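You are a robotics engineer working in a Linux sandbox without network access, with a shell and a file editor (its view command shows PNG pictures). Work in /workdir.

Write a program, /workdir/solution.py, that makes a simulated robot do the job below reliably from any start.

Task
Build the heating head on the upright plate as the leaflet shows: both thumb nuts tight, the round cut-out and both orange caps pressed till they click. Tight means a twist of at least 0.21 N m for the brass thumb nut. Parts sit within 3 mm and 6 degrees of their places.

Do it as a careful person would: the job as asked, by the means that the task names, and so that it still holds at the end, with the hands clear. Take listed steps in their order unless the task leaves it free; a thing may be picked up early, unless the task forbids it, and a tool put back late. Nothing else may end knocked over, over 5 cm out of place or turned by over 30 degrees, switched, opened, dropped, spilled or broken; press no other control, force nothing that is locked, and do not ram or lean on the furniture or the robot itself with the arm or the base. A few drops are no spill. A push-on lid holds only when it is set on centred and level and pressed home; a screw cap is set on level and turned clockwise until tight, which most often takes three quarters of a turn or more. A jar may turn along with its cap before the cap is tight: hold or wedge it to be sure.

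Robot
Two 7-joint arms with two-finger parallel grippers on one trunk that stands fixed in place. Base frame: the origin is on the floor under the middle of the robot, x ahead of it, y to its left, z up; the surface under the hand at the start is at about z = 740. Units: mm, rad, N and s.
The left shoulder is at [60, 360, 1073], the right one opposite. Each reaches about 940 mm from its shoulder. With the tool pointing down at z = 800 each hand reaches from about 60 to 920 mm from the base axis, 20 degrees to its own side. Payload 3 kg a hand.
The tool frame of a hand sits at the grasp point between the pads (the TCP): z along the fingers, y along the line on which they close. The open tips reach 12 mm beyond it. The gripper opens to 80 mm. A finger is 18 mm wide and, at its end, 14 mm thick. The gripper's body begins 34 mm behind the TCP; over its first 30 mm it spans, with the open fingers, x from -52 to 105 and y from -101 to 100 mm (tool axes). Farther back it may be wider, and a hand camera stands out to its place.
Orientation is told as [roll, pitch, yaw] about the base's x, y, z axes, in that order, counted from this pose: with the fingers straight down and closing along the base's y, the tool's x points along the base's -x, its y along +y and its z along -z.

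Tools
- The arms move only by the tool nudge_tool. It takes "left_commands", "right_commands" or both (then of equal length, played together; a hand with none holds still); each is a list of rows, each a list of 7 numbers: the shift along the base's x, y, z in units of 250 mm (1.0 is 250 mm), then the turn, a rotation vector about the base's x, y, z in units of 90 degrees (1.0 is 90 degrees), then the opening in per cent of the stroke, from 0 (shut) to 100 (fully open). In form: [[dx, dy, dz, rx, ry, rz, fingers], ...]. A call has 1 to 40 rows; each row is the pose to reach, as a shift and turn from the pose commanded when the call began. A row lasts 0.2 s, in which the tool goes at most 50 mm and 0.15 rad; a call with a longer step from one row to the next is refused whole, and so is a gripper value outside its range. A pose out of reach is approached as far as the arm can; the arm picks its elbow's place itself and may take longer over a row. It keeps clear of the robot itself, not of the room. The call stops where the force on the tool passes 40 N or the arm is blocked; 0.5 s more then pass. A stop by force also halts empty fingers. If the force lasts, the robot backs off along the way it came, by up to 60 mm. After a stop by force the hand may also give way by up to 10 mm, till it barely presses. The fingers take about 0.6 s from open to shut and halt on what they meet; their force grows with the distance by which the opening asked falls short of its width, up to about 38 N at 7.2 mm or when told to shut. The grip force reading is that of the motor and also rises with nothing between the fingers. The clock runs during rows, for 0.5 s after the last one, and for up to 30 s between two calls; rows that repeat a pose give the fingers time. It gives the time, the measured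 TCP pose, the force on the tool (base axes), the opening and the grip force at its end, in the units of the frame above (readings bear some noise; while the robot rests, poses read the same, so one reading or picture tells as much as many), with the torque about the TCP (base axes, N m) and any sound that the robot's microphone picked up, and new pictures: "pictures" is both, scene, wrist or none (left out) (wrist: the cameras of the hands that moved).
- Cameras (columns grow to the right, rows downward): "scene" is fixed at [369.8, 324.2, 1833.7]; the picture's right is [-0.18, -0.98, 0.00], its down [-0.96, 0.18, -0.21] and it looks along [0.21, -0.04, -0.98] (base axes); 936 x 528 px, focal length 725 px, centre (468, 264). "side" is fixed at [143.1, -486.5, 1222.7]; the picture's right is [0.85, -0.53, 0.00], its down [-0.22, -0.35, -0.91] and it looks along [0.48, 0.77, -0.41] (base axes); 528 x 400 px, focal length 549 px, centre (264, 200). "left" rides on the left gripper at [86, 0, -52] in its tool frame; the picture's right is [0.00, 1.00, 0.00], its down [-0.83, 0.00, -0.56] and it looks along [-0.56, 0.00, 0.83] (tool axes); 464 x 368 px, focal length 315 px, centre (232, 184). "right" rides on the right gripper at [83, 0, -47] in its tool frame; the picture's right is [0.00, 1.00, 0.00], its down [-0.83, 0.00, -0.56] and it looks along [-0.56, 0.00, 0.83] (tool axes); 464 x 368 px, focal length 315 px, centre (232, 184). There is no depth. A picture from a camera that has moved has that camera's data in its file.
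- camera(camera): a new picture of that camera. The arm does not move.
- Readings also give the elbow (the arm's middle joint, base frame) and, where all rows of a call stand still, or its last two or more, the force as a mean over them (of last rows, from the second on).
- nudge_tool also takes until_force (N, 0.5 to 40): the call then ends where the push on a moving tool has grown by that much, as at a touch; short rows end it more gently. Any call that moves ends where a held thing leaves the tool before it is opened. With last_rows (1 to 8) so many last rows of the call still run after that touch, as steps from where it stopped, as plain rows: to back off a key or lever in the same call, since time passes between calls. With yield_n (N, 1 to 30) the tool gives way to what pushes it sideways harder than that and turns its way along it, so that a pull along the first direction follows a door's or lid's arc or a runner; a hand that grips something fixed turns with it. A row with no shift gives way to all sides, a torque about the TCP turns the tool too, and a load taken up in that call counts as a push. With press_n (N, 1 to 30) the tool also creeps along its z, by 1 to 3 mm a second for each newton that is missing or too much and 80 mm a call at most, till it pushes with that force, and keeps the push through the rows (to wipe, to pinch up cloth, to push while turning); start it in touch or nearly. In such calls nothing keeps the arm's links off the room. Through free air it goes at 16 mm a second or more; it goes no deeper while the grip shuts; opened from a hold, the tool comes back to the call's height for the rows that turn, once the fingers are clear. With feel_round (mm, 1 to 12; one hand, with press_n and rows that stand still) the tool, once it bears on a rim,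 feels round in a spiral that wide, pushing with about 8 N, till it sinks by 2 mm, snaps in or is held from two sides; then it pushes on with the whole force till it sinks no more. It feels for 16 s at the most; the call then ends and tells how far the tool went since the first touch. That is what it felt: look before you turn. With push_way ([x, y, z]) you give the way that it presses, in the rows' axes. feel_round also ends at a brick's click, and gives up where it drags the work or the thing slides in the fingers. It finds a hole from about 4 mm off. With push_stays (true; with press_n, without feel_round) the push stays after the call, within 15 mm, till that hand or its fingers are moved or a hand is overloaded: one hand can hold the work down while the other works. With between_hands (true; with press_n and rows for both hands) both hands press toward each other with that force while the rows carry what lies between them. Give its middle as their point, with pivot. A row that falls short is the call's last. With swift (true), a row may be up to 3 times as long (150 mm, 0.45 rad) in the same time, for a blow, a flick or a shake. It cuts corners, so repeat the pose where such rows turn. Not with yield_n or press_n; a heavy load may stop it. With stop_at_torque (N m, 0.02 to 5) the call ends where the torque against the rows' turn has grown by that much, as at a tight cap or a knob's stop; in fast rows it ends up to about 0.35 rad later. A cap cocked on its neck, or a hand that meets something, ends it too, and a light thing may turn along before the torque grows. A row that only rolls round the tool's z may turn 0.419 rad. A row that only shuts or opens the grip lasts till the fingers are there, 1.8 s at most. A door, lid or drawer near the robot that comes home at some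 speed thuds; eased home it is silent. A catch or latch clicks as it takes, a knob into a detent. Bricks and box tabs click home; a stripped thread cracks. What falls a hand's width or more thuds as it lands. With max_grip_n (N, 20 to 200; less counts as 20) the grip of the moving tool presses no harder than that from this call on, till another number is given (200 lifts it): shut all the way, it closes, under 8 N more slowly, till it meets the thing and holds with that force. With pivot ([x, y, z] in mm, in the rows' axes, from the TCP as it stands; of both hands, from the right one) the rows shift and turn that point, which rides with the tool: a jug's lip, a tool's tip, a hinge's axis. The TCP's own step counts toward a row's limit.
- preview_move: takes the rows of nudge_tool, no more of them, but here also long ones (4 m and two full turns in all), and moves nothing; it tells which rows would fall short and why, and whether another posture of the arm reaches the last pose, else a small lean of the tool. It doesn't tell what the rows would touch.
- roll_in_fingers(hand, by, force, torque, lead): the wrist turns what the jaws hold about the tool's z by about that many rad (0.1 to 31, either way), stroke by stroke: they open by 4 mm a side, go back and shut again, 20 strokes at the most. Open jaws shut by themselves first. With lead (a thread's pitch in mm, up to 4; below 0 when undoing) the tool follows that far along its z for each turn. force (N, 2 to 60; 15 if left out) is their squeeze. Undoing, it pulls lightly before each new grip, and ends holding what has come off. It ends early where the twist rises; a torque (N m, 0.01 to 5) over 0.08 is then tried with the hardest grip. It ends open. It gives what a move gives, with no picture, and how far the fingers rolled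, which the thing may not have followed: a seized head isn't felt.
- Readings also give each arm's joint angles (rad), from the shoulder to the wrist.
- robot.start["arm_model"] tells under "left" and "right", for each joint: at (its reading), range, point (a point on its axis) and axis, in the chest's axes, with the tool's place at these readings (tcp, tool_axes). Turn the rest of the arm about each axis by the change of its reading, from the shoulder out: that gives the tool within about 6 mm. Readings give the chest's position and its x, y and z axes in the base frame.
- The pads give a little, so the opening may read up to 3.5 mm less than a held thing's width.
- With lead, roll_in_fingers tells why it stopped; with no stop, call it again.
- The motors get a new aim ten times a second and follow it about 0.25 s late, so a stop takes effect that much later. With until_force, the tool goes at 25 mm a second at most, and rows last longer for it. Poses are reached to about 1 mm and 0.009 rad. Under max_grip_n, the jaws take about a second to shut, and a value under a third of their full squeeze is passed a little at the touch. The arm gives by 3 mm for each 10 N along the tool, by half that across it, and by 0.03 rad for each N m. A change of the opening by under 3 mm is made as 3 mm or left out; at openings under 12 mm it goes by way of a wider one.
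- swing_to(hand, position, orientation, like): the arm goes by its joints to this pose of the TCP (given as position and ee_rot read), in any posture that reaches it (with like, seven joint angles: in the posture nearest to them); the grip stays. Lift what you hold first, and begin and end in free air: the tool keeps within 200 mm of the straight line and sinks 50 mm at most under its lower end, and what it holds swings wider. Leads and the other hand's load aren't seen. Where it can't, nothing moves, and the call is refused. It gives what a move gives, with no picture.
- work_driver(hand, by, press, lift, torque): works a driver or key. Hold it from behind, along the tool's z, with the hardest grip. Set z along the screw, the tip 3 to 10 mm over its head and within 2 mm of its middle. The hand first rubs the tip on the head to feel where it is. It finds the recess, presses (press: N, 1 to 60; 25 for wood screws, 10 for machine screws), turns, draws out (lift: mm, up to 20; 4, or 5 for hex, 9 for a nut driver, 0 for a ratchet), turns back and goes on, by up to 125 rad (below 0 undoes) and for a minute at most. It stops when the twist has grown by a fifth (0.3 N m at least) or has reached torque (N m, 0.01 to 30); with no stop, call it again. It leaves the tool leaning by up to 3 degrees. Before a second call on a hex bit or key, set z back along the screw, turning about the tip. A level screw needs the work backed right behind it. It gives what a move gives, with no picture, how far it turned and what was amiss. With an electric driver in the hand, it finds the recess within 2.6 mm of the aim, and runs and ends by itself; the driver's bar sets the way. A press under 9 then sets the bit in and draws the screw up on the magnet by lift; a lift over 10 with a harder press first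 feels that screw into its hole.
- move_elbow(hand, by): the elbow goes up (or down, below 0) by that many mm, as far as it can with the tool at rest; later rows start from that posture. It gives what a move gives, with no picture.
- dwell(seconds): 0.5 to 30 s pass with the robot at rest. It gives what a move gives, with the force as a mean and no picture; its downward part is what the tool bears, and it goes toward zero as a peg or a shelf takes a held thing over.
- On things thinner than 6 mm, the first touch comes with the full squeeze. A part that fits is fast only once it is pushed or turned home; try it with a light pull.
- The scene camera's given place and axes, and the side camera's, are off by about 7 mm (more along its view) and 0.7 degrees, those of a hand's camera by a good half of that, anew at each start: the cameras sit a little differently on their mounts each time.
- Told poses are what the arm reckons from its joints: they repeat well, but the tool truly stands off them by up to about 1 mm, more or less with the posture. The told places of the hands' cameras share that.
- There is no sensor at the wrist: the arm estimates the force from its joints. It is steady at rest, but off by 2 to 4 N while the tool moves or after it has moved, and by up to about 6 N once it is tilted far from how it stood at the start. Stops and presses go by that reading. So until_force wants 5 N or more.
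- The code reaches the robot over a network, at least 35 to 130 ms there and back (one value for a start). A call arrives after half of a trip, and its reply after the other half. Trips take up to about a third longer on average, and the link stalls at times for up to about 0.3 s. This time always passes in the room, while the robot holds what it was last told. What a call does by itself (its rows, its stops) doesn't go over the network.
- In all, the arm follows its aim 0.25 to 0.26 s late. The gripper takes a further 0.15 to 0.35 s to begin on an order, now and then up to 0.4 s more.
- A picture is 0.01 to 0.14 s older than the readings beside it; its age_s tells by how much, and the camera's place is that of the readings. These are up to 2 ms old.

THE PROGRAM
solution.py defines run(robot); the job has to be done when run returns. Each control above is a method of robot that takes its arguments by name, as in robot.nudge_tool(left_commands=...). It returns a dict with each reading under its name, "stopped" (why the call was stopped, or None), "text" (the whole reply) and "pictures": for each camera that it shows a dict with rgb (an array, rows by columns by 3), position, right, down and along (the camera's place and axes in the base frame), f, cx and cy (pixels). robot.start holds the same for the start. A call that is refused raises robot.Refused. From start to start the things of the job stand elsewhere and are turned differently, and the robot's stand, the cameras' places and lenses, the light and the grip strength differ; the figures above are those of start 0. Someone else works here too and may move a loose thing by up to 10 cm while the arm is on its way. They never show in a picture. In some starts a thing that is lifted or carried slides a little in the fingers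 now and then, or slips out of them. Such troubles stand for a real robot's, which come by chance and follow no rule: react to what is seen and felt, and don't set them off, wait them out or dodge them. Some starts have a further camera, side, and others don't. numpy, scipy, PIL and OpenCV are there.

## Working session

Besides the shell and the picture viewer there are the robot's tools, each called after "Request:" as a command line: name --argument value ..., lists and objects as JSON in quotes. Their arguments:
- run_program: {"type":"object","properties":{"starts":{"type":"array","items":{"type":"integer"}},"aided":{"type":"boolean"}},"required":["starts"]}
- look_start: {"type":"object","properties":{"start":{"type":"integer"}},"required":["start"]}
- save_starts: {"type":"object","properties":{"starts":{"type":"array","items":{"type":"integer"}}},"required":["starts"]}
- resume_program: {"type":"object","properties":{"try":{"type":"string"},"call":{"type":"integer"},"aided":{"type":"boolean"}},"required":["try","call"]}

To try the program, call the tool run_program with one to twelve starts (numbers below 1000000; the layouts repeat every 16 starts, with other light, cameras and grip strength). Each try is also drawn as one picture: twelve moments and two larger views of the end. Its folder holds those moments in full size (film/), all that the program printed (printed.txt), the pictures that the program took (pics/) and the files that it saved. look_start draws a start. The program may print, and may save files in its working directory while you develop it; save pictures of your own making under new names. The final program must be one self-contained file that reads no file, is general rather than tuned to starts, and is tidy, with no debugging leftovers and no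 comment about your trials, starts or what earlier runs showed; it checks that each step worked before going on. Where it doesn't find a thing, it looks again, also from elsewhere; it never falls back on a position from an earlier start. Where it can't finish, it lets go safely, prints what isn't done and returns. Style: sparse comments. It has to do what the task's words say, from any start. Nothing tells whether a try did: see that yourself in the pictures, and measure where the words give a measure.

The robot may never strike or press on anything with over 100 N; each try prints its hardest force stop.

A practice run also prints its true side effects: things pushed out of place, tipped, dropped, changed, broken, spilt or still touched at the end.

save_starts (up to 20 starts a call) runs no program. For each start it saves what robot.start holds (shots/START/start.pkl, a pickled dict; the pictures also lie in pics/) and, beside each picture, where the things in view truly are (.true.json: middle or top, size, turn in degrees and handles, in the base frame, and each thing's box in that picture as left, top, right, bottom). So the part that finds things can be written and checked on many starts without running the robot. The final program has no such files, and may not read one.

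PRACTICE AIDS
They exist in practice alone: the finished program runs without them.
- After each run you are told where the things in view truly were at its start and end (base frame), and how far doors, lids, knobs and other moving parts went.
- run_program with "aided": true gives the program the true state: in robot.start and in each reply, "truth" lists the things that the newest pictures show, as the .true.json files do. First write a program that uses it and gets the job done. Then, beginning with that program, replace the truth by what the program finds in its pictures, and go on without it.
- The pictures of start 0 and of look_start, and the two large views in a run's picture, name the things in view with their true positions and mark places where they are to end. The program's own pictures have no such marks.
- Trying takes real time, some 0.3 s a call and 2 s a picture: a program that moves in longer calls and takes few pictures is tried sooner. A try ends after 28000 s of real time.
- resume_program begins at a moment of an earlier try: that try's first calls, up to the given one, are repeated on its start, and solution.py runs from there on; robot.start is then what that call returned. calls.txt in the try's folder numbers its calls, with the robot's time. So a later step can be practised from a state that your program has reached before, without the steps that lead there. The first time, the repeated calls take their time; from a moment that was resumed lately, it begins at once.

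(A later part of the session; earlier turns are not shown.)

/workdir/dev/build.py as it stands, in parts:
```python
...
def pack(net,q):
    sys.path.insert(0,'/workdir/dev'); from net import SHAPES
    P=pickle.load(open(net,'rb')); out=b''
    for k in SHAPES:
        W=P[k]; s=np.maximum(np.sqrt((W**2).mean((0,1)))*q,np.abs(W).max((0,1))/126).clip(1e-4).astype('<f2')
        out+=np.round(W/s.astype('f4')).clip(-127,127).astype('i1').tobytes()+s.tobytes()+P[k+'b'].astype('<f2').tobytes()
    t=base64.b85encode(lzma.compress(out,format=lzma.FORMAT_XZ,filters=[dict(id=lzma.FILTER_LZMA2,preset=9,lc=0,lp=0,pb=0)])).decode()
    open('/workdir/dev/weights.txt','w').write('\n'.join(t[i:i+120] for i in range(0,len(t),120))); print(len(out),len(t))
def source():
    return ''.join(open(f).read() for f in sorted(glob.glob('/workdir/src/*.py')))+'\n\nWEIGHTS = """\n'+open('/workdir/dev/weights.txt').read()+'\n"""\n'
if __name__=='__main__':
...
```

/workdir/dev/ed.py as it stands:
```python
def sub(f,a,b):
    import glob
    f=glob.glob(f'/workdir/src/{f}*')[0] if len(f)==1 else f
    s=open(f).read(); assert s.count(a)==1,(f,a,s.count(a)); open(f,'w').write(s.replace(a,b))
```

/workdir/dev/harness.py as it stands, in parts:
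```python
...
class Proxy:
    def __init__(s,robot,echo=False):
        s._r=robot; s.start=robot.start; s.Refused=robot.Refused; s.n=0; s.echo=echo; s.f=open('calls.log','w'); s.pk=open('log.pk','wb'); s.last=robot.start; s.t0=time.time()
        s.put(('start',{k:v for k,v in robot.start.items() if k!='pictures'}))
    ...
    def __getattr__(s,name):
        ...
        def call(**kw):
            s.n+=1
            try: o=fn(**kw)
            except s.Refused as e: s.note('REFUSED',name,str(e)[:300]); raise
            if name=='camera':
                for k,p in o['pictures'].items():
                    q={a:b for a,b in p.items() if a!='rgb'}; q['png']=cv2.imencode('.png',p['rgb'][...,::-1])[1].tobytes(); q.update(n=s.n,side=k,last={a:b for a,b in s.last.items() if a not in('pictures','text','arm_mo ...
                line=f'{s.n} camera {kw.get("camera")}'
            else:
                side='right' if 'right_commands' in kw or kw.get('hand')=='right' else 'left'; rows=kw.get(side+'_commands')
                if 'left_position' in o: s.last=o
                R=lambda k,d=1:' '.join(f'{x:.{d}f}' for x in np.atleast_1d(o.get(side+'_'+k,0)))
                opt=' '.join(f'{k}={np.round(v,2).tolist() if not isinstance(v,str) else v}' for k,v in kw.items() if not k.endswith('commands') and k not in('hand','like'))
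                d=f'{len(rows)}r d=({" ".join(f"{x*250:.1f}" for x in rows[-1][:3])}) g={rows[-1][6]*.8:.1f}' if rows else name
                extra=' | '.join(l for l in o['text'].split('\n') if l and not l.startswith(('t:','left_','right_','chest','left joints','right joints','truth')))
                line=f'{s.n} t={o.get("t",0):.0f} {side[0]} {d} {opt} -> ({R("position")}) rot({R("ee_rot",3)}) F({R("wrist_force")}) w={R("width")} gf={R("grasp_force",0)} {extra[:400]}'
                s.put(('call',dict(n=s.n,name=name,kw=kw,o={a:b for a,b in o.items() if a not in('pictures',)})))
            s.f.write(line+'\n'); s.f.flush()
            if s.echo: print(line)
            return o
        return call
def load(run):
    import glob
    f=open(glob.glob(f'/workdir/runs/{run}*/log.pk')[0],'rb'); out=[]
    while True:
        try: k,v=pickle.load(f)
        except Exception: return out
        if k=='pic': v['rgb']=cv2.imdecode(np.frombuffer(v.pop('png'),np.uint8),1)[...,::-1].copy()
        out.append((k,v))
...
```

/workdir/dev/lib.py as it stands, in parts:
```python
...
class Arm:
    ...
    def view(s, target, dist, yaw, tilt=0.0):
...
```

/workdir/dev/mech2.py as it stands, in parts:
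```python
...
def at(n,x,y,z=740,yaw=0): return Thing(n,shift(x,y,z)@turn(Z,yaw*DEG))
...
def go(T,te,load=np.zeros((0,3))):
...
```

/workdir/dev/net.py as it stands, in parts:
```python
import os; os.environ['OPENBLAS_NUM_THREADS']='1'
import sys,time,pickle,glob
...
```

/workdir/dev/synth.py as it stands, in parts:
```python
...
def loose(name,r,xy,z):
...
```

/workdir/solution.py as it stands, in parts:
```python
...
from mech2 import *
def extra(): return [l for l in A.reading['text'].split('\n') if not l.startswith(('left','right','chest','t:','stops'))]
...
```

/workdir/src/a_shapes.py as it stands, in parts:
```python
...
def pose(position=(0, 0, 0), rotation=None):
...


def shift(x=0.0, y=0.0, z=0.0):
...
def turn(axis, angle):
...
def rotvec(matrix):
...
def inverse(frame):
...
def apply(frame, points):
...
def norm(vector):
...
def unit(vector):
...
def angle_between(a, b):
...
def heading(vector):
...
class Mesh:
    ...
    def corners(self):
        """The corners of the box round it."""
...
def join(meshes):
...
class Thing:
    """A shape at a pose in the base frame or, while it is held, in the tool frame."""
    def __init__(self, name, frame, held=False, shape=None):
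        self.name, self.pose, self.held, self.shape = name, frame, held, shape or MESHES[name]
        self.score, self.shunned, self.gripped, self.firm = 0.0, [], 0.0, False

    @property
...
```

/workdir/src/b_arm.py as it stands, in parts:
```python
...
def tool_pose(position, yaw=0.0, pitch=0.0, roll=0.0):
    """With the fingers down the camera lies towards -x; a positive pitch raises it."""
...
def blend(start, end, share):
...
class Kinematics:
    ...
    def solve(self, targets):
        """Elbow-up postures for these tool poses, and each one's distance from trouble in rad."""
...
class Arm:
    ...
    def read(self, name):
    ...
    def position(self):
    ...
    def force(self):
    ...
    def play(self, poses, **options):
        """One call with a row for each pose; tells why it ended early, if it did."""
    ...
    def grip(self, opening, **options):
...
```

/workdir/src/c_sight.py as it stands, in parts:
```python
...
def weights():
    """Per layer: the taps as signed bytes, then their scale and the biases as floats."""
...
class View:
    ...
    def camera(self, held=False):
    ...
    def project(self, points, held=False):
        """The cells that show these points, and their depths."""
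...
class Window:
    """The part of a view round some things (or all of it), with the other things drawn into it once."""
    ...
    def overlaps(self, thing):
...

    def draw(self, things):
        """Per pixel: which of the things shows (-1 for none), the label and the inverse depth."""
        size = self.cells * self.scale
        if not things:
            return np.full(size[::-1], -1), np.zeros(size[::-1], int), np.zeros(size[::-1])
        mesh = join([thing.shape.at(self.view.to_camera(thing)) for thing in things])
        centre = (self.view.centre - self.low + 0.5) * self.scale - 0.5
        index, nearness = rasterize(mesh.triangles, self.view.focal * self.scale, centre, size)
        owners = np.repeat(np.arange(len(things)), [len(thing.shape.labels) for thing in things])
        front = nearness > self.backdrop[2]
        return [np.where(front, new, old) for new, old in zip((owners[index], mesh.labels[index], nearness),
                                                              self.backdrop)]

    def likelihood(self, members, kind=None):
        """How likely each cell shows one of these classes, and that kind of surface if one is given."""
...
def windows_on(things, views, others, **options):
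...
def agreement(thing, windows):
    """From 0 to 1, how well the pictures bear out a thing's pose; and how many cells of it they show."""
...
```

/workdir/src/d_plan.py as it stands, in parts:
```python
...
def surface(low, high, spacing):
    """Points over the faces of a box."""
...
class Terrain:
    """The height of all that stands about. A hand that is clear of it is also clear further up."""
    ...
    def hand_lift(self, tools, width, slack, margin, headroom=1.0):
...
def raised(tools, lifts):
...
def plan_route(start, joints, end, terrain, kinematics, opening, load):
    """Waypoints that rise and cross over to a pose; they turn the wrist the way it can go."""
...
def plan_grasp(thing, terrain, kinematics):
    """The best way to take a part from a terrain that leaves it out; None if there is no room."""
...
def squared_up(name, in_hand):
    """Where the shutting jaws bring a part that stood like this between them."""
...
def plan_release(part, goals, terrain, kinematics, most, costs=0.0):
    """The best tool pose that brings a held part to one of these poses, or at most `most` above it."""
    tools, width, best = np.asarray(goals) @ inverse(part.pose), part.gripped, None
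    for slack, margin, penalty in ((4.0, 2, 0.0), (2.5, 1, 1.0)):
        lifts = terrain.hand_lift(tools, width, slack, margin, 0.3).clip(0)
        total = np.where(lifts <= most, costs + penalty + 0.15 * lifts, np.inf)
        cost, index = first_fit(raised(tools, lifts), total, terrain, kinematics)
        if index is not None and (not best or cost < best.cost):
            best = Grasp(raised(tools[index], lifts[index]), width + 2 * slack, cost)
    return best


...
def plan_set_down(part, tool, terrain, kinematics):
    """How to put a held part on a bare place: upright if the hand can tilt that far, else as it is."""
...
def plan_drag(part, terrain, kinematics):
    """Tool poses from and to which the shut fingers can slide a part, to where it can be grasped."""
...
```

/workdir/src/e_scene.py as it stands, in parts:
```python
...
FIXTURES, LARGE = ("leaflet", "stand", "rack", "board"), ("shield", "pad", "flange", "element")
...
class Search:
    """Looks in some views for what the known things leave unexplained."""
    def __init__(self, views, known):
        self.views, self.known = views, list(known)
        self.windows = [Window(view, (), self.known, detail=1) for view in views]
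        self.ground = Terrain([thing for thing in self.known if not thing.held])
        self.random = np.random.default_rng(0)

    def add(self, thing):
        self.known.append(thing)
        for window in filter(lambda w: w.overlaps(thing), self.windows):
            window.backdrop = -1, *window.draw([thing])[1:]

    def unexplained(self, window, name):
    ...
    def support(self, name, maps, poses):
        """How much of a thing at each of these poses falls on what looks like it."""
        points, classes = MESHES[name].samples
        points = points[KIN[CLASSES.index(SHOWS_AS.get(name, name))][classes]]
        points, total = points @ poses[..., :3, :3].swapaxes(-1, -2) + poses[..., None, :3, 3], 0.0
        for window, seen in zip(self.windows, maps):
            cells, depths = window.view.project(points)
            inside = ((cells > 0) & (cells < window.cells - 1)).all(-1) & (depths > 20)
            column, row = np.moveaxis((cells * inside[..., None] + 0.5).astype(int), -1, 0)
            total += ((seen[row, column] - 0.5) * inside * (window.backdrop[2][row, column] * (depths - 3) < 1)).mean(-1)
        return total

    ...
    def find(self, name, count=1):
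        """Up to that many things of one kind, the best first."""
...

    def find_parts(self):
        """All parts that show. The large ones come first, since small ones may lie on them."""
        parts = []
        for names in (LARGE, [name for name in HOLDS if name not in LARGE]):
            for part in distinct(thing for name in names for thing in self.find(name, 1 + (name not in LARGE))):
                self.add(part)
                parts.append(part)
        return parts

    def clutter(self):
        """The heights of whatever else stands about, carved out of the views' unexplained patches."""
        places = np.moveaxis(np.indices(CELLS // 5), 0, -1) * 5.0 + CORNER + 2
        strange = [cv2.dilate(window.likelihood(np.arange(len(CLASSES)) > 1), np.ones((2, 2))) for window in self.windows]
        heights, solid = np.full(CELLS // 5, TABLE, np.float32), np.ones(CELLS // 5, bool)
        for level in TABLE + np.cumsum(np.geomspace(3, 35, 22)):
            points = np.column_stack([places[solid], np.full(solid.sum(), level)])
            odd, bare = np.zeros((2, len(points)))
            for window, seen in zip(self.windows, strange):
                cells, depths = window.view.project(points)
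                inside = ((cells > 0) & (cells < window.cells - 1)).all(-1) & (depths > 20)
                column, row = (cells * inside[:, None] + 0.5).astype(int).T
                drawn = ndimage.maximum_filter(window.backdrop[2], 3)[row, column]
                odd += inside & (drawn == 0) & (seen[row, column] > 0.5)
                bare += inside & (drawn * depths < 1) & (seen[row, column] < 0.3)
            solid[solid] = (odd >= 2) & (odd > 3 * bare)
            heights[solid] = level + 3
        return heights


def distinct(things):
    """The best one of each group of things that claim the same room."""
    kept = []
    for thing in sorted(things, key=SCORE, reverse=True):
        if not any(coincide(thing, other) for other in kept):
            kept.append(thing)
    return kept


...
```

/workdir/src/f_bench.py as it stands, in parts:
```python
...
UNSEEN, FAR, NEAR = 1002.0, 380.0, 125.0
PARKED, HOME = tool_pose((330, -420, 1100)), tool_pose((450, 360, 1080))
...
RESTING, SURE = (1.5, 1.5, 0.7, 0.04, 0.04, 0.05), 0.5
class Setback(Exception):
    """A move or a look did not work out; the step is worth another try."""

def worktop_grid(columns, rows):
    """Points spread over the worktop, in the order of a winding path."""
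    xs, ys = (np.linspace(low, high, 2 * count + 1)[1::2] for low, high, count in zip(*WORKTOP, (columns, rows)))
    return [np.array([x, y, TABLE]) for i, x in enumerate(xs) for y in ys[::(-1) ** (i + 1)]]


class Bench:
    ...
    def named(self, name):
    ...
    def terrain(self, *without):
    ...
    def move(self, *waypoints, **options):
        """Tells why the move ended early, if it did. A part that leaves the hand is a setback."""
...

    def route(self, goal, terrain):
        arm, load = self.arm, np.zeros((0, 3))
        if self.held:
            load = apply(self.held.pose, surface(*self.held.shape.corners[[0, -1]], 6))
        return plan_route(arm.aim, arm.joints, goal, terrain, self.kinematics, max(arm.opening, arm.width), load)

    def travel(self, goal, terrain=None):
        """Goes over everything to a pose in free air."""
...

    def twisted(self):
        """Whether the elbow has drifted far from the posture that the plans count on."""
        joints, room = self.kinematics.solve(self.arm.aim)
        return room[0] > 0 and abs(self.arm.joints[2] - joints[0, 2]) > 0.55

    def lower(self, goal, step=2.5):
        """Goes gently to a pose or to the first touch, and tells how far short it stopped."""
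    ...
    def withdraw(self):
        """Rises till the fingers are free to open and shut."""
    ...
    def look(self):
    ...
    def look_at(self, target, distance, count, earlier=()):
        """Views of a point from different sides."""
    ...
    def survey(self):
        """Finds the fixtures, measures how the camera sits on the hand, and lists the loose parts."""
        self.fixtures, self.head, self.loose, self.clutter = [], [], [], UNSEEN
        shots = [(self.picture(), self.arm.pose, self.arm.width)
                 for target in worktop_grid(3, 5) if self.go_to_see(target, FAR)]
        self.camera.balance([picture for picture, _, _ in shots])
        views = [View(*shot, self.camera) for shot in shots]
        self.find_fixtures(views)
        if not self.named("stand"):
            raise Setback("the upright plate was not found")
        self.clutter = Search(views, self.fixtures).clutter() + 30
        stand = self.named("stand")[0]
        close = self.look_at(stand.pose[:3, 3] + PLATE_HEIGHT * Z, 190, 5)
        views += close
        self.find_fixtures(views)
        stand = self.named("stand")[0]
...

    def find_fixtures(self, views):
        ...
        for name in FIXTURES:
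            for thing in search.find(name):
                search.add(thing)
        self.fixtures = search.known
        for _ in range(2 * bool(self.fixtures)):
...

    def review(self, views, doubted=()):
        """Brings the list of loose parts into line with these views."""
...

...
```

```bash
cd /workdir/dev; python3 - <<'EOF'
from ed import sub
s=open('/workdir/src/e_scene.py').read()
i=s.index('    def find_parts(self)'); j=s.index('def distinct(')
s=s[:i]+'''    def find_parts(self):
        """All parts that show. The large ones come first, since small ones may lie on them."""
        parts = []
        for names in (LARGE, [name for name in HOLDS if name not in LARGE]):
            found = distinct(thing for name in names for thing in self.find(name, 1 + (name not in LARGE)))
            self.add(*found)
            parts += found
        return parts

    def clutter(self, earlier=None):
        """The heights of whatever else stands about: carved out of the views, or out of an earlier map."""
        places = np.moveaxis(np.indices(CELLS // 5), 0, -1) * 5.0 + CORNER + 2
        solid = Terrain([thing for thing in self.known if thing.name in HOLDS]).heights(places, 5) <= TABLE
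        heights, below = np.full(CELLS // 5, TABLE, np.float32), TABLE
        maps = [(cv2.dilate(window.likelihood(np.arange(len(CLASSES)) > 1), np.ones((2, 2))),
                 ndimage.maximum_filter(window.backdrop[2], 3)) for window in self.windows]
        for level in TABLE + np.cumsum(np.geomspace(3, 35, 22)):
            solid &= True if earlier is None else earlier > level
            points = np.column_stack([places[solid], np.full(solid.sum(), level)])
            odd, bare = np.zeros((2, len(points)))
            for window, (seen, drawn) in zip(self.windows, maps):
                inside, cells, depths = window.place(points)
                odd += inside & (drawn[cells] == 0) & (seen[cells] > 0.5)
                bare += inside & (drawn[cells] * depths < 1) & (seen[cells] < 0.3)
            solid[solid] = odd >= np.maximum(3 * bare, 2 if earlier is None else 0)
            heights[solid] = level + 3
        return heights


'''+s[j:]
s=s.replace("heights, below = np.full(CELLS // 5, TABLE, np.float32), TABLE","heights = np.full(CELLS // 5, TABLE, np.float32)")
open('/workdir/src/e_scene.py','w').write(s)
sub('e','''    def add(self, thing):
        self.known.append(thing)
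        for window in filter(lambda w: w.overlaps(thing), self.windows):
            window.backdrop = -1, *window.draw([thing])[1:]
''','''    def add(self, *things):
        self.known += things
        self.ground = Terrain(self.known)
        for window in self.windows:
            shown = list(filter(window.overlaps, things))
            if shown:
                window.backdrop = -1, *window.draw(shown)[1:]
''')
sub('e','''        self.views, self.known = views, list(known)
        self.windows = [Window(view, (), self.known, detail=1) for view in views]
        self.ground = Terrain([thing for thing in self.known if not thing.held])
''','''        self.views, self.known, self.ground = views, list(known), Terrain(known)
        self.windows = [Window(view, (), self.known, detail=1) for view in views]
''')
sub('e','''            cells, depths = window.view.project(points)
            inside = ((cells > 0) & (cells < window.cells - 1)).all(-1) & (depths > 20)
            column, row = np.moveaxis((cells * inside[..., None] + 0.5).astype(int), -1, 0)
            total += ((seen[row, column] - 0.5) * inside * (window.backdrop[2][row, column] * (depths - 3) < 1)).mean(-1)
''','''            inside, cells, depths = window.place(points)
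            total += ((seen[cells] - 0.5) * inside * (window.backdrop[2][cells] * (depths - 3) < 1)).mean(-1)
''')
sub('c','''    def draw(self, things):''','''    def place(self, points):
        """Which of these points fall inside, the rows and columns of their cells, and their depths."""
        cells, depths = self.view.project(points)
        inside = ((cells > self.low) & (cells < self.low + self.cells - 1)).all(-1) & (depths > 20)
        column, row = np.moveaxis(((cells - self.low) * inside[..., None] + 0.5).astype(int), -1, 0)
        return inside, (row, column), depths

    def draw(self, things):''')
sub('d','''    for slack, margin, penalty in ((4.0, 2, 0.0), (2.5, 1, 1.0)):
''','''    for slack, margin, penalty in ((5.0, 4, 0.0), (4.0, 2, 0.5), (2.5, 1, 1.5)):
''')
sub('a','''        self.score, self.shunned, self.gripped, self.firm = 0.0, [], 0.0, False
''','''        self.score, self.shunned, self.place = 0.0, [], np.eye(4)
        self.gripped, self.firm = 0.0, False
''')
s=open('/workdir/src/f_bench.py').read()
i=s.index('    def review(self')
s=s[:i]+'''    def review(self, views, doubted=None):
        """Brings the list of loose parts into line with these views."""
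        gone = []
        for part in self.loose:
            score, area = agreement(part, windows_on([part], views, self.things, detail=2))
            if part is doubted or area > 60 and score < 0.8 * min(part.score, 0.7):
                gone.append(part)
        self.loose = [part for part in self.loose if part not in gone]
        search = Search(views, self.things)
        found = search.find_parts()
        self.loose, self.clutter = self.loose + found, search.clutter(self.clutter)
        for part in gone:
            again = [new for new in found if new.name == part.name and norm(new.centre - part.centre) < 30]
            if again:
                again[0].shunned = part.shunned
            elif part.score > SURE:
                self.last_places[part.name] = part.centre

    def confirm(self, name, refuted):
        """Looks closely at the likely parts of a kind till one is borne out; gives it with those views."""
        for _ in range(6):
            guesses = [part for part in self.loose if part.name == name
                       and sum(norm(part.centre - place) < 12 for place in refuted) < 2]
            if not guesses:
                return None
            guess = max(guesses, key=lambda part: part.score - 0.1 * len(part.shunned))
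            views = self.look_at(guess.centre, NEAR + 1.2 * guess.shape.radius, 2)
            self.review(views, guess)
            for part in self.loose:
                if part.name == name and norm(part.centre - guess.centre) < 30 and part.score > SURE:
                    return part, views
            refuted.append(guess.centre)
        return None

    def locate(self, name):
        """A loose part and close views of it. One that is missing is looked for, first where it was last."""
        refuted, views = [], []
        found = self.confirm(name, refuted)
        for grid, distance in ((worktop_grid(4, 7), 260), (worktop_grid(5, 10), 190)):
            while grid and not found:
                last = self.last_places.get(name, self.head[0].centre)
                grid.sort(key=lambda point: -norm((point - last)[:2]) - norm((point - self.arm.position)[:2]) / 2)
                views = views[-2:] + self.look_at(grid.pop(), distance, 1, views[-2:])
                self.review(views)
                found = self.confirm(name, refuted)
        if not found:
            raise Hopeless(f"the {name} was not found")
        return found

    def sight_head(self, views, guide):
        """Measures the plate together with all that is on it, then one piece on its own."""
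        others = [*self.things, *filter(None, [self.held])]
        back = inverse(self.head[0].pose)
        whole = Thing("head", self.plate_rest, shape=join([piece.shape.at(back @ piece.pose) for piece in self.head]))
        fit([whole], windows_on([whole], views, [other for other in others if other not in self.head], detail=2),
            (1.5, 1.5, 0.5, 0.004, 0.015, 0.015))
        for piece in self.head:
            piece.pose = whole.pose @ back @ piece.pose
        self.plate_rest = blend(self.plate_rest, whole.pose, 0.3)
        fit([guide], windows_on([guide], views, others), (0.7, 0.7, 0.3, 0.01, 0.02, 0.01), (2, 1.5, 1.2))

    def sight_held(self, view):
        """Measures how the part sits in the fingers; it may have slid downward or swung about the jaws."""
        part = self.held
        spread = (*(0.4 + 3 * np.abs(view.tool[2, :3]) * (1, 0, 1)), 0.01, 0.06, 0.01)
        windows = windows_on([part], [view], self.things, margin=16)
        fit([part], windows, spread, (4, 3, 2, 1.5, 1.2))
        part.score = agreement(part, windows)[0]
'''
open('/workdir/src/f_bench.py','w').write(s)
sub('f','''def worktop_grid(''','''class Hopeless(Exception):
    """The job cannot go on."""


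def worktop_grid(''')
sub('f','''        self.clutter = Search(views, self.fixtures).clutter() + 30
''','''        self.clutter = Search(views, self.fixtures).clutter().clip(TABLE + 130)
''')
sub('f','''            for thing in search.find(name):
                search.add(thing)
''','''            search.add(*search.find(name))
''')
sub('f','''    def twisted(self):''','''    def cleared(self, tool, terrain):
        """The pose raised till the hand and its load have room."""
        lift = max(terrain.hand_lift(tool[None], self.arm.width, 0, 8, 8)[0], terrain.lift(tool[None], self.load(), 8)[0] + 8)
        return raised(tool, max(lift, 0))

    def twisted(self):''')
sub('f','''    def route(self, goal, terrain):
        arm, load = self.arm, np.zeros((0, 3))
        if self.held:
            load = apply(self.held.pose, surface(*self.held.shape.corners[[0, -1]], 6))
        return plan_route(arm.aim, arm.joints, goal, terrain, self.kinematics, max(arm.opening, arm.width), load)
''','''    def load(self):
        """Points round the held part, in the tool frame."""
        return apply(self.held.pose, surface(*self.held.shape.corners[[0, -1]], 6)) if self.held else np.zeros((1, 3))

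    def route(self, goal, terrain):
        arm = self.arm
        return plan_route(arm.aim, arm.joints, goal, terrain, self.kinematics, max(arm.opening, arm.width), self.load())
''')
EOF
cat > ../src/g_job.py <<'EOF'


# ---------------------------------------------------------------- the job

@dataclass
class Step:
    """Where a part goes, in the plate's frame. It meets its guide at the height `entry`,
    and may be let go at most `fall` above its seat."""
    name: str
    seat: tuple
    entry: float
    guide: str
    fall: float


def pair(name, y, z, *rest):
    return [Step(name, (0, side * y, z), *rest) for side in (1, -1)]


STEPS = [
    Step("element", (0, 0, -61), 0, "plate", 10),
    Step("link", (0, WELL, -22), 0, "plate", 10), Step("sensor", (0, -WELL, -30), 0, "plate", 14),
    *pair("bead", PIN, 3, 59, "element", 35), *pair("spacer", STUD, 0, 48, "plate", 25),
    Step("shield", (0, 0, 8), 49, "plate", 12), Step("pad", (0, 0, 20), 59, "plate", 10),
    Step("flange", (0, 0, 30), 59, "plate", 10),
    Step("tag", (0, STUD, 40), 48, "plate", 4), Step("washer", (0, -STUD, 40), 48, "plate", 4),
    *pair("nut", STUD, 42, 48, "plate", 5), Step("cutout", (0, 0, 36), 40, "flange", 0.3),
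    *pair("bush", PIN, 32, 59, "element", 16), *pair("cap", PIN, 52, 59, "element", 0.3),
]
RACK_STEPS = {name: Step(name, seat, 34, "rack", 12)
              for name, seat in (("element", (30, 0, 4)), ("link", (-28, 22, 14)), ("sensor", (-28, 62, 6)))}
STROKE, NUDGE, THREAD_PITCH, TIGHT, HARDEST_PRESS = 4.55, 0.35, 1.0, 0.2, 28.0


class Job(Bench):
    """Takes the parts and puts them in their places."""

    def pick(self, name):
        arm = self.arm
        part, views = self.locate(name)
        for _ in range(3):
            grasp = plan_grasp(part, self.terrain(part), self.kinematics)
            if not grasp:
                return self.drag(part)
            arm.opening, planned = grasp.opening, part.pose
            self.travel(self.cleared(raised(grasp.tool, 30), self.terrain()))
            views.append(self.look())
            if agreement(part, windows_on([part], views[-1:], self.things))[0] < self.least_score(part, views[-1]):
                self.review(views[-1:], part)
                raise Setback(f"the {name} is no longer where it was")
            fit([part], windows_on([part], views, self.things), RESTING, (2, 1.5, 1.2))
            moved = part.centre - Thing(name, planned).centre
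            if norm(moved) < 2.5:
                return self.seize(part, pose(moved) @ grasp.tool, grasp)
        raise Setback(f"the {name} could not be measured")

    def least_score(self, part, view):
        """How well a view must bear out a part; one that hardly shows it proves nothing."""
        return 0.35 if agreement(part, windows_on([part], [view], self.things))[1] > 80 else 0.0

    def seize(self, part, tool, grasp):
        arm = self.arm
        part.shunned = [*part.shunned, tool]
        self.move(raised(tool, 22))
        if self.lower(tool) > 2.5:
            raise Setback(f"the fingers met something on their way to the {part.name}")
        arm.grip(0)
        if arm.width < 1:
            arm.grip(grasp.opening)
            raise Setback(f"the fingers missed the {part.name}")
        self.loose.remove(part)
        self.held, part.held, part.gripped = part, True, arm.width
        part.firm = grasp.firm and -4.5 < arm.width - HOLDS[part.name].width < 1.5
        part.pose = inverse(arm.pose) @ part.pose
        if part.firm:
            part.pose = squared_up(part.name, part.pose)
        if part.name in EITHER_WAY_UP and part.pose[2, 2] > 0:
            part.move(np.r_[0, 0, 0, np.pi * part.pose[:3, 1]])
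        self.move(raised(arm.aim, 6), self.cleared(raised(arm.aim, 30), self.terrain()), step=8, rest=1)
        self.sight_held(self.look())

    def drag(self, part):
        """Slides a part out from where the hand has no room, under the shut fingertips."""
        path = plan_drag(part, self.terrain(part), self.kinematics)
        if not path:
            part.shunned = [*part.shunned, self.arm.aim]
            raise Setback(f"there is no room to take the {part.name}")
        self.arm.opening, travel = 0, path[1] @ inverse(path[0])
        self.travel(raised(path[0], 15))
        self.lower(raised(path[0], -4), 1.5)
        self.move(travel @ self.arm.aim, step=6, press_n=7, push_way=[0, 0, -1])
        part.pose = travel @ part.pose
        self.withdraw()
        self.arm.opening = FULL_OPENING / 2

    def let_go(self, opening):
        """Opens the fingers, rises, and gives the part that was held."""
        part, self.held = self.held, None
        part.pose, part.held = self.arm.pose @ part.pose, False
        self.arm.grip(min(opening, FULL_OPENING))
        self.move(raised(self.arm.aim, 8), raised(self.arm.aim, 35), step=9)
        return part

    def set_down(self):
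        """Puts the held part where it can be taken afresh; a slender one goes into the rack."""
        part, step = self.held, RACK_STEPS.get(self.held.name)
        place = self.choose_place(step) if step and self.named("rack") else None
        if place is not None:
            self.insert(step, place)
        else:
            release = plan_set_down(part, self.arm.aim, self.terrain(), self.kinematics)
            if not release:
                raise Hopeless(f"there is no room to put the {part.name} down")
            self.travel(raised(release.tool, 15))
            self.lower(raised(release.tool, -0.7), 2)
            self.let_go(release.opening)
        part.score, part.shunned = 1.0, []
        self.loose.append(part)
        self.withdraw()

    def guide_frame(self, step):
        """The frame of the step's seat, as its guide tells it."""
        guide = self.named(step.guide)[0]
        return guide.pose @ inverse(guide.place)

    def choose_place(self, step):
        """The seat, turned so that the hand has most room; None if the part must be taken afresh."""
        part, frame = self.held, self.guide_frame(step)
        lean = angle_between(part.pose[:3, 2], -Z)
        if not part.firm or lean > (65 * DEG if part.name in RACK_STEPS else HOLDS[part.name].lean + 8 * DEG):
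            return None
        spins = [0] if part.name == "tag" else [0, 180] if part.name in LARGE else range(0, 360, 6)
        places = np.array([pose(step.seat) @ turn(Z, angle * DEG) for angle in spins])
        joints = self.kinematics.solve(frame @ places @ inverse(part.pose))[0]
        if part.name == "nut":
            costs = 10 * np.abs(joints[:, 6] - self.kinematics.high[6] + 0.42)
        else:
            costs = 0.1 * np.abs(joints[:, 6] - self.arm.joints[6])
        release = plan_release(part, frame @ places, self.terrain(), self.kinematics, step.fall, costs)
        if not release:
            return None
        return min(places, key=lambda place: gap(frame @ place, release.tool @ part.pose)[1])

    def insert(self, step, place):
        """Brings the held part over its guide by sight, lowers it and lets it go."""
        part, guide, views = self.held, self.named(step.guide)[0], []

        def tool_at(height):
            return self.guide_frame(step) @ shift(z=height - step.seat[2]) @ place @ inverse(part.pose)

        hover = tool_at(step.entry + 25)
        aside = unit(hover[:3, 1] * (1, 1, 0)) * (part.gripped / 2 + 32) * (-1 if hover[0, 1] > 0 else 1)
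        self.travel(self.cleared(pose(aside) @ hover, self.terrain()))
        for attempt in range(4):
            views = views[:1] + [self.look()]
            self.sight_held(views[-1])
            self.sight_head(views, guide)
            distance, angle = gap(self.arm.aim, tool_at(step.entry + 8))
            if attempt and distance < 3 and angle < 4 * DEG:
                break
            self.travel(tool_at(step.entry + 8))
        release = plan_release(part, [self.guide_frame(step) @ place], self.terrain(), self.kinematics, step.fall + 1)
        if not release or part.score < 0.35:
            part.firm = False
            raise Setback(f"the {part.name} has shifted in the fingers")
        self.move(tool_at(step.entry + 6))
        if part.name == "nut":
            self.screw(tool_at(step.entry - 1), release.opening)
        elif part.name in ("cutout", "cap"):
            self.click(release.tool)
        else:
            self.slide_in(release.tool)
        self.let_go(release.opening)
        part.place, part.pose = place, self.guide_frame(step) @ place

    def feel_for_hole(self, force, radius):
        self.move(self.arm.aim, rest=3, press_n=force, feel_round=radius, push_way=[0, 0, -1])

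    def slide_in(self, tool):
        if self.lower(tool) > 2.5:
            self.feel_for_hole(6, 4)
            if self.lower(raised(self.arm.aim, tool[2, 3] - self.arm.aim[2, 3])) > 3:
                raise Setback(f"the {self.held.name} did not go in")

    def click(self, tool):
        """Presses the held part down a millimetre at a time, till it is heard to snap in."""
        arm = self.arm
        arm.sounds, idle = "", arm.force[2]
        self.lower(tool, 1.5)
        while "snap" not in arm.sounds and arm.force[2] - idle < HARDEST_PRESS and arm.position[2] > tool[2, 3] - 3:
            self.move(raised(arm.aim, -1))
        if "snap" not in arm.sounds:
            self.move(raised(arm.pose, 1))
            self.feel_for_hole(22, 3)
        if "snap" not in arm.sounds:
            raise Setback(f"the {self.held.name} did not click")
        self.move(raised(arm.aim, -1))
        self.move(arm.pose)

    def screw(self, tool, opening):
        """Sets the held nut on its stud and turns it, stroke by stroke, till it is tight."""
        arm, nut = self.arm, self.held
        if self.lower(raised(tool, -3), 1.5) < 0.3:
            raise Setback("the nut missed its stud")
        axis = (arm.aim @ nut.pose)[:3, 3] * (1, 1, 0)
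        start = tool_pose(axis + Z * (self.head[0].pose[2, 3] + 53 + TIP), heading(arm.aim[:3, 1]) - np.pi / 2)
        angles, resisted = np.arange(NUDGE, STROKE + 0.01, NUDGE), 0
        for stroke in range(16):
            sink = THREAD_PITCH / (2 * np.pi) + (0 if stroke else 1 / STROKE)
            poses = [pose(axis - Z * sink * angle) @ turn(Z, -angle) @ pose(-axis) @ arm.aim for angle in angles]
            for rows in [poses] if stroke < 4 else [[row] for row in poses]:
                arm.play(rows)
                resisted += stroke >= 4 and arm.read("wrist_torque")[2] > TIGHT
                if resisted >= 4:
                    return
            arm.grip(opening)
            arm.play([pose(axis) @ turn(Z, -angle) @ pose(-axis) @ start for angle in [*angles[::-1], 0]])
            arm.grip(0)
            if arm.width < nut.gripped - 4:
                break
        self.let_go(opening)
        self.last_places["nut"] = axis
        raise Setback("the nut did not take the thread")

    def verify(self, part):
        """Whether a part that was let go is seen in its seat; the pictures correct its pose."""
        self.withdraw()
        seat, views = part.pose, [self.look()]
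        for last in (False, True):
            part.pose = seat
            self.head.append(part)
            self.sight_head(views, self.head[0])
            seat, windows = part.pose, windows_on([part], views, self.things)
            fit([part], windows, (0.7, 0.7, 3, 0.03, 0.03, 0.05), (4, 3, 2, 1.5, 1.2))
            part.score, area = agreement(part, windows)
            if part.score > 0.4 and area > 30 and gap(part.pose, seat)[0] < 3:
                return
            self.head.remove(part)
            if not last:
                views += self.look_at(part.centre, NEAR + 1.2 * part.shape.radius, 2, views)
        self.last_places[part.name] = part.centre
        self.review(views)
        raise Setback(f"the {part.name} is not in its seat")

    def do(self, step):
        failures = 0
        for _ in range(30):
            try:
                part = self.held
                if not part:
                    failures = 0
                    self.pick(step.name)
                    continue
                place = self.choose_place(step) if failures < 2 else None
                if place is None:
                    self.set_down()
                    continue
                self.insert(step, place)
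                return self.verify(part)
            except Setback as setback:
                failures, reason = failures + 1, setback
                self.withdraw()
        raise Hopeless(reason)


def run(robot):
    Arm(robot, "right").move(PARKED)
    job = Job(robot)
    job.arm.opening = FULL_OPENING / 2
    job.survey()
    for step in STEPS:
        job.do(step)
    job.travel(HOME)
EOF
python3 - <<'EOF'
from ed import sub
sub('d','''RACK_PLACES = {"element": (30, 0, 4), "link": (-28, 22, 14), "sensor": (-28, 62, 6)}
''','')
EOF
grep -n "B.move\|B\.\(play\|call\)" -r /workdir/runs/*/solution.py 2>/dev/null | head -3; head -5 /workdir/runs/011_start16/calls.log | cut -c1-200; ls /workdir/runs/011_start16; tail -1 n2.log
```

```text
/workdir/runs/008_start0/solution.py:5:    B.move(tool_pose((350,-400,1100)))
/workdir/runs/010_start16/solution.py:6:    B.move(tool_pose((330,-420,1100)))
/workdir/runs/010_start17/solution.py:6:    B.move(tool_pose((330,-420,1100)))
1 t=4 r 13r d=(-76.9 -475.2 13.7) g=80.0  -> (330.9 -420.1 1100.2) rot(0.000 0.000 0.000) F(2.2 -0.1 -1.6) w=80.1 gf=0 
2 t=6 l 6r d=(26.1 -124.4 -50.9) g=59.7  -> (421.8 335.8 991.1) rot(0.000 0.349 0.000) F(-1.4 0.9 0.9) w=60.0 gf=0 
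3 camera left
4 t=9 l 11r d=(-25.5 355.3 -9.2) g=80.0  -> (395.6 691.7 982.2) rot(0.000 0.349 -0.020) F(-0.1 1.0 0.7) w=80.1 gf=0 
5 camera left
calls.log
calls.txt
film
film.png
log.pk
pics
printed.txt
solution.py
0.44 step 12695 loss 0.1509 0.0727
```

```bash
cd /workdir/dev; cat > devrun.py <<'EOF'
"""dev wrapper: tracing, step states for resume, offline replay"""
import os; os.environ['OPENBLAS_NUM_THREADS']='1'
import sys,glob,time,pickle,io,types,traceback,resource,numpy as np
sys.path.insert(0,'/workdir/dev')
import harness
J=types.ModuleType('job'); sys.modules['job']=J
for f in sorted(glob.glob('/workdir/src/*.py')): exec(compile(open(f).read(),f,'exec'),J.__dict__)
J.WEIGHTS=open('/workdir/dev/weights.txt').read()
from job import *
np.set_printoptions(precision=1,suppress=True,linewidth=200)
def ypr(T): return np.round(Rotation.from_matrix(T[:3,:3]@DOWN[:3,:3]).as_euler('ZXY',degrees=True)[[0,2,1]]).astype(int)
def tilt(t): return angle_between(t.pose[:3,2],-Z if t.held else Z)/DEG
def d(t): return f'{t.name}:{t.score:.2f}{t.centre}'+(f't{tilt(t):.0f}' if tilt(t)>3 else '')
def diff(a,b,shape):
    c=shape.corners.mean(0); return f'{apply(a,c)-apply(b,c)}r{rotvec(a@inverse(b))/DEG}'
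class Pk(pickle.Pickler):
    def persistent_id(s,o):
        if o is s.robot: return 'robot'
        if isinstance(o,Mesh):
            for k,m in MESHES.items(): 
                if m is o: return k
class Up(pickle.Unpickler):
    def persistent_load(s,k): return s.robot if k=='robot' else MESHES[k]
def dump(job):
    b=io.BytesIO(); p=Pk(b); p.robot=job.robot; r=job.arm.reading; job.arm.reading={k:v for k,v in r.items() if k!='pictures'}; p.dump(job); job.arm.reading=r; return b.getvalue()
def undump(b,robot): u=Up(io.BytesIO(b)); u.robot=robot; return u.load()
def snap(job,tag,views):
    job.robot.put(('state',dict(tag=tag,n=job.robot.n,views=[v.n for v in views],things=[(t.name,t.pose,t.held,t.score,'head' if t in job.head else '') for t in job.things+[job.held]*bool(job.held)],mount=job.camera.pose,gains=job.camera.gains)))
def hook(name,before=None,after=None):
    f=getattr(Job,name)
    def g(job,*a,**k):
        x=before(job,*a,**k) if before else None
        try: r=f(job,*a,**k)
        except (Setback,Hopeless) as e:
            if not getattr(e,'seen',0): e.seen=1; job.robot.note('SETBACK',name,str(e)[:150]); TROUBLE.append(f'{job.robot.n}:{str(e)[:60]}')
            raise
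        if after: after(job,r,x,*a,**k)
        return r
    setattr(Job,name,g)
TROUBLE=[]; VIEWS={}; N=lambda j,*a:j.robot.note(*a)
def terr(j,t,view):
    tr=[x for x in (getattr(view,'truth',None) or []) if x['name'].endswith(dict(cutout='cut-out').get(t.name,t.name))]
    c=apply(view.tool,t.centre) if t.held else t.centre
    if not tr: return ''
    e=min([c-x['centre'] for x in tr],key=norm); return f' err{e}' if norm(e)<25 else ''
def a_look(j,v,x):
    v.n=j.robot.n; v.truth=j.robot.truth
    if isinstance(j.robot,Replay): v.rgb=j.robot.rgb; VIEWS[v.n]=v
hook('look',None,a_look)
hook('survey',None,lambda j,r,x:(N(j,'survey',' '.join(d(t) for t in j.things),'mount',j.camera.pose[:3,3]),snap(j,'survey',[])))
def a_review(j,r,old,views,doubted=None):
    N(j,'review',[v.n for v in views],'-',' '.join(d(t) for t in old if t not in j.loose),'+',' '.join(d(t)+terr(j,t,views[-1]) for t in j.loose if t not in old)) if views else None; snap(j,'review',views)
hook('review',lambda j,*a:list(j.loose),a_review)
hook('locate'); hook('pick'); hook('travel'); hook('move'); hook('set_down',lambda j:N(j,'SET DOWN',d(j.held),j.held.firm)); hook('drag',lambda j,p:N(j,'DRAG',d(p)))
hook('seize',lambda j,p,tool,g:(N(j,'seize',d(p),ypr(tool),f'open {g.opening:.0f} cost {g.cost:.1f} firm {g.firm} corr',tool[:3,3]-g.tool[:3,3]),snap(j,'seize',[])))
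hook('sight_held',lambda j,v:j.held.pose,lambda j,r,x,v:(N(j,'held',v.n,d(j.held),'moved',diff(j.held.pose,x,j.held.shape),terr(j,j.held,v)),snap(j,'held',[v])))
hook('sight_head',lambda j,v,g:(j.head[0].pose,g.pose),lambda j,r,x,v,g:(N(j,'head',[w.n for w in v],'plate',j.head[0].pose[:3,3],rotvec(j.head[0].pose)/DEG,*([g.name,diff(g.pose,j.head[0].pose@g.place,g.shape)] if g.name!='plate' else [])),snap(j,'head',v)))
hook('insert',lambda j,s,p:N(j,'insert',s.name,s.seat,ypr(j.guide_frame(s)@p@inverse(j.held.pose))))
hook('lower',None,lambda j,r,x,*a:N(j,'short',r) if abs(r)>1.2 else None)
hook('slide_in'); hook('click'); hook('screw')
def a_verify(j,r,x,p): N(j,'verified',d(p),diff(p.pose,j.head[0].pose@p.place,p.shape)); snap(j,'verify',[])
hook('verify',None,a_verify)
def b_do(j,step):
    i=[k for k,s in enumerate(STEPS) if s is step][0]; N(j,f'=== STEP {i} {step.name} call {j.robot.n} cpu {time.process_time():.0f} mem {resource.getrusage(resource.RUSAGE_SELF).ru_maxrss//1024}')
    j.robot.put(('step',dict(i=i,n=j.robot.n,job=dump(j))))
hook('do',b_do)
def step_state(run,i): return [v for k,v in harness.load(run,False) if k=='step' and v['i']==i][-1]
def go(robot,resume=None,until=99):
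    R=harness.Proxy(robot)
    try:
        if resume:
            st=step_state(*resume); R.n=st['n']; job=undump(st['job'],R)
            for s in STEPS[resume[1]:until]: job.do(s)
        else:
            del STEPS[until:]; J.run(R)
    except Exception: R.note(traceback.format_exc()); print(traceback.format_exc()[-700:])
    print('END calls',R.n,'t',R.last.get('t'),f'cpu {time.process_time():.0f}',' | '.join(TROUBLE)[:700])
class Replay:
    class Refused(Exception): pass
    def __init__(s,run,n=0,stop=1e9,quiet=False):
        L=harness.load(run); s.start=L[0][1]; s.calls={v['n']:(k,v) for k,v in L if k in('pic','call')}; s.n=n; s.stop=stop; s.truth=None; s.quiet=quiet
    def put(s,x): pass
    def note(s,*a): s.quiet or print('#',s.n,*[np.round(x,2) if isinstance(x,(np.ndarray,float,np.floating)) else x for x in a])
    def __getattr__(s,name):
        def call(**kw):
            s.n+=1
            if s.n>s.stop or s.n not in s.calls: raise StopIteration
            k,v=s.calls[s.n]
            if (k=='pic')!=(name=='camera'): print('replay diverged at',s.n); raise StopIteration
            if k=='pic': s.rgb=v['rgb']; s.truth=v.get('truth'); return dict(pictures=dict(left=v))
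            return v['o']
        return call
def replay(run,i,stop=1e9,quiet=False):
    st=step_state(run,i); R=Replay(run,st['n'],stop,quiet); job=undump(st['job'],R)
    try:
        for s in STEPS[i:]: job.do(s)
    except (StopIteration,Hopeless,RuntimeError): pass
    return job
EOF
python3 - <<'EOF'
from ed import sub
sub('harness.py',"q.update(n=s.n,side=k,","s.truth=o.get('truth'); q.update(truth=s.truth,n=s.n,side=k,")
sub('harness.py',"s._r=robot;","s._r=robot; s.truth=None;")
sub('harness.py',"def load(run):","def load(run,pictures=True):")
sub('harness.py',"        if k=='pic': v['rgb']=","        if k=='pic' and pictures: v['rgb']=")
sub('harness.py','''gf={R("grasp_force",0)} {extra[:400]}''','''tz={np.atleast_1d(o.get(side+"_wrist_torque",0))[-1]:.2f} {extra[:400]}''')
sub('harness.py',"'left joints','right joints','truth')","'left joints','right joints','truth','stops so')")
EOF
cat > mk <<'EOF'
#!/bin/bash
# mk [args for go] : dev solution.py
printf "import sys; sys.path.insert(0,'/workdir/dev')\nimport devrun\ndef run(robot): devrun.go(robot,%s)\n" "$1" > /workdir/solution.py
EOF
chmod +x mk; python3 -c "import devrun"; python3 - <<'EOF'
import harness
L=harness.load('025',False)
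for k,v in L:
    if k=='call' and v['o'].get('truth'): print(v['o']['truth']); break
import json,glob
print(open(glob.glob('/workdir/shots/0/pics/*left.true.json')[0]).read()[:700])
EOF
tail -1 n2.log
```

```text
{"time_s": 0.0, "things": [{"name": "hairpin heating element", "centre": [632.0, 525.0, 804.0], "size": [46.0, 8.0, 120.0], "yaw": -90.0, "tilt": 0, "foot_top_z": [744.0, 864.0], "box": [314, 234, 360, 283]}, {"name": "brass heat sensor", "centre": [522.0, 412.0, 763.0], "size": [13.0, 13.0, 46.0], "yaw": 21.0, "tilt": 0, "foot_top_z": [740.0, 786.0], "box": [258, 165, 268, 186]}, {"name": "red thermal link", "centre": [477.0, 520.0, 758.0], "size": [13.0, 13.0, 37.0], "yaw": 118.0, "tilt": 0, "foot_top_z": [740.0, 777.0], "box": [336, 138, 350, 156]}, {"name": "blue ceramic bead", "centre": [684.0, 158.0, 746.0], "size": [15.0, 15.0, 13.0], "yaw": -140.0, "tilt": 0, "foot_top_z": [740.0, 75
0.44 step 12695 loss 0.1509 0.0727
```

```bash
cd /workdir/dev; ./mk ""
```

```text
(no output)
```

Request:
run_program --starts '[0]' --aided true

```text
start 0: the program ran to its end; ended at 4 s after 2 calls; force stops 0; side effects: none; picture: runs/026_start0/film.png
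truly, at the start (base frame, mm): hairpin heating element middle [632.0, 525.0, 804.0], turned -90.0 degrees; brass heat sensor middle [522.0, 412.0, 763.0], turned 21.0 degrees; red thermal link middle [477.0, 520.0, 758.0], turned 118.0 degrees; blue ceramic bead middle [684.0, 158.0, 746.0], turned -140.0 degrees; steel spacer middle [758.0, 261.0, 749.0], turned -62.0 degrees; white ceramic bush middle [574.0, 503.0, 775.0], turned -90.0 degrees; blue ceramic bead middle [655.0, -139.0, 746.0], turned -8.0 degrees; steel spacer middle [642.0, 156.0, 757.0], turned 92.0 degrees; white ceramic bush middle [574.0, 463.0, 775.0], turned -90.0 degrees; steel heat shield middle [722.0, 548.0, 746.0], turned -91.0 degrees; brown insulating pad middle [571.0, 252.0, 745.0], turned 95.0 degrees; black flange middle [744.0, 29.0, 746.0], turned 40.0 degrees; yellow earth tag middle [605.0, 83.0, 753.0], turned -102.0 degrees; steel washer middle [632.0, 38.0, 749.0], turned -94.0 degrees; brass thumb nut middle [507.0, -10.0, 747.0], turned -165.0 degrees; orange terminal cap middle [714.0, 417.0, 746.0], turned -75.0 degrees
truly, at the end (base frame, mm): hairpin heating element middle [632.0, 525.0, 804.0], turned -90.0 degrees; brass heat sensor middle [522.0, 412.0, 763.0], turned 21.0 degrees; red thermal link middle [477.0, 520.0, 758.0], turned 118.0 degrees; blue ceramic bead middle [684.0, 158.0, 746.0], turned -140.0 degrees; steel spacer middle [758.0, 261.0, 749.0], turned -62.0 degrees; white ceramic bush middle [574.0, 503.0, 775.0], turned -90.0 degrees; blue ceramic bead middle [655.0, -139.0, 746.0], turned -8.0 degrees; steel spacer middle [642.0, 156.0, 757.0], turned 92.0 degrees; white ceramic bush middle [574.0, 463.0, 775.0], turned -90.0 degrees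; steel heat shield middle [722.0, 548.0, 746.0], turned -91.0 degrees; brown insulating pad middle [571.0, 252.0, 745.0], turned 95.0 degrees; black flange middle [744.0, 29.0, 746.0], turned 40.0 degrees; yellow earth tag middle [605.0, 83.0, 753.0], turned -102.0 degrees; steel washer middle [632.0, 38.0, 749.0], turned -94.0 degrees; brass thumb nut middle [507.0, -10.0, 747.0], turned -165.0 degrees; orange terminal cap middle [714.0, 417.0, 746.0], turned -75.0 degrees
,**k)
           ~^^^^^^^^^^^^
  File "/workdir/src/f_bench.py", line 130, in survey
    for target in worktop_grid(3, 5) if self.go_to_see(target, FAR)]
                                        ~~~~~~~~~~~~~~^^^^^^^^^^^^^
  File "/workdir/src/f_bench.py", line 115, in go_to_see
    self.travel(tool, terrain)
    ~~~~~~~~~~~^^^^^^^^^^^^^^^
  File "/workdir/dev/devrun.py", line 33, in g
    try: r=f(job,*a,**k)
           ~^^^^^^^^^^^^
  File "/workdir/src/f_bench.py", line 73, in travel
    landing = [raised(goal, 10)] * (route[-1][2, 3] > goal[2, 3] + 20)
              ~~~~~~~~~~~~~~~~~~~^~~~~~~~~~~~~~~~~~~~~~~~~~~~~~~~~~~~~
TypeError: can't multiply sequence by non-int of type 'numpy.bool'

END calls 2 t 3.8 cpu 1
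```

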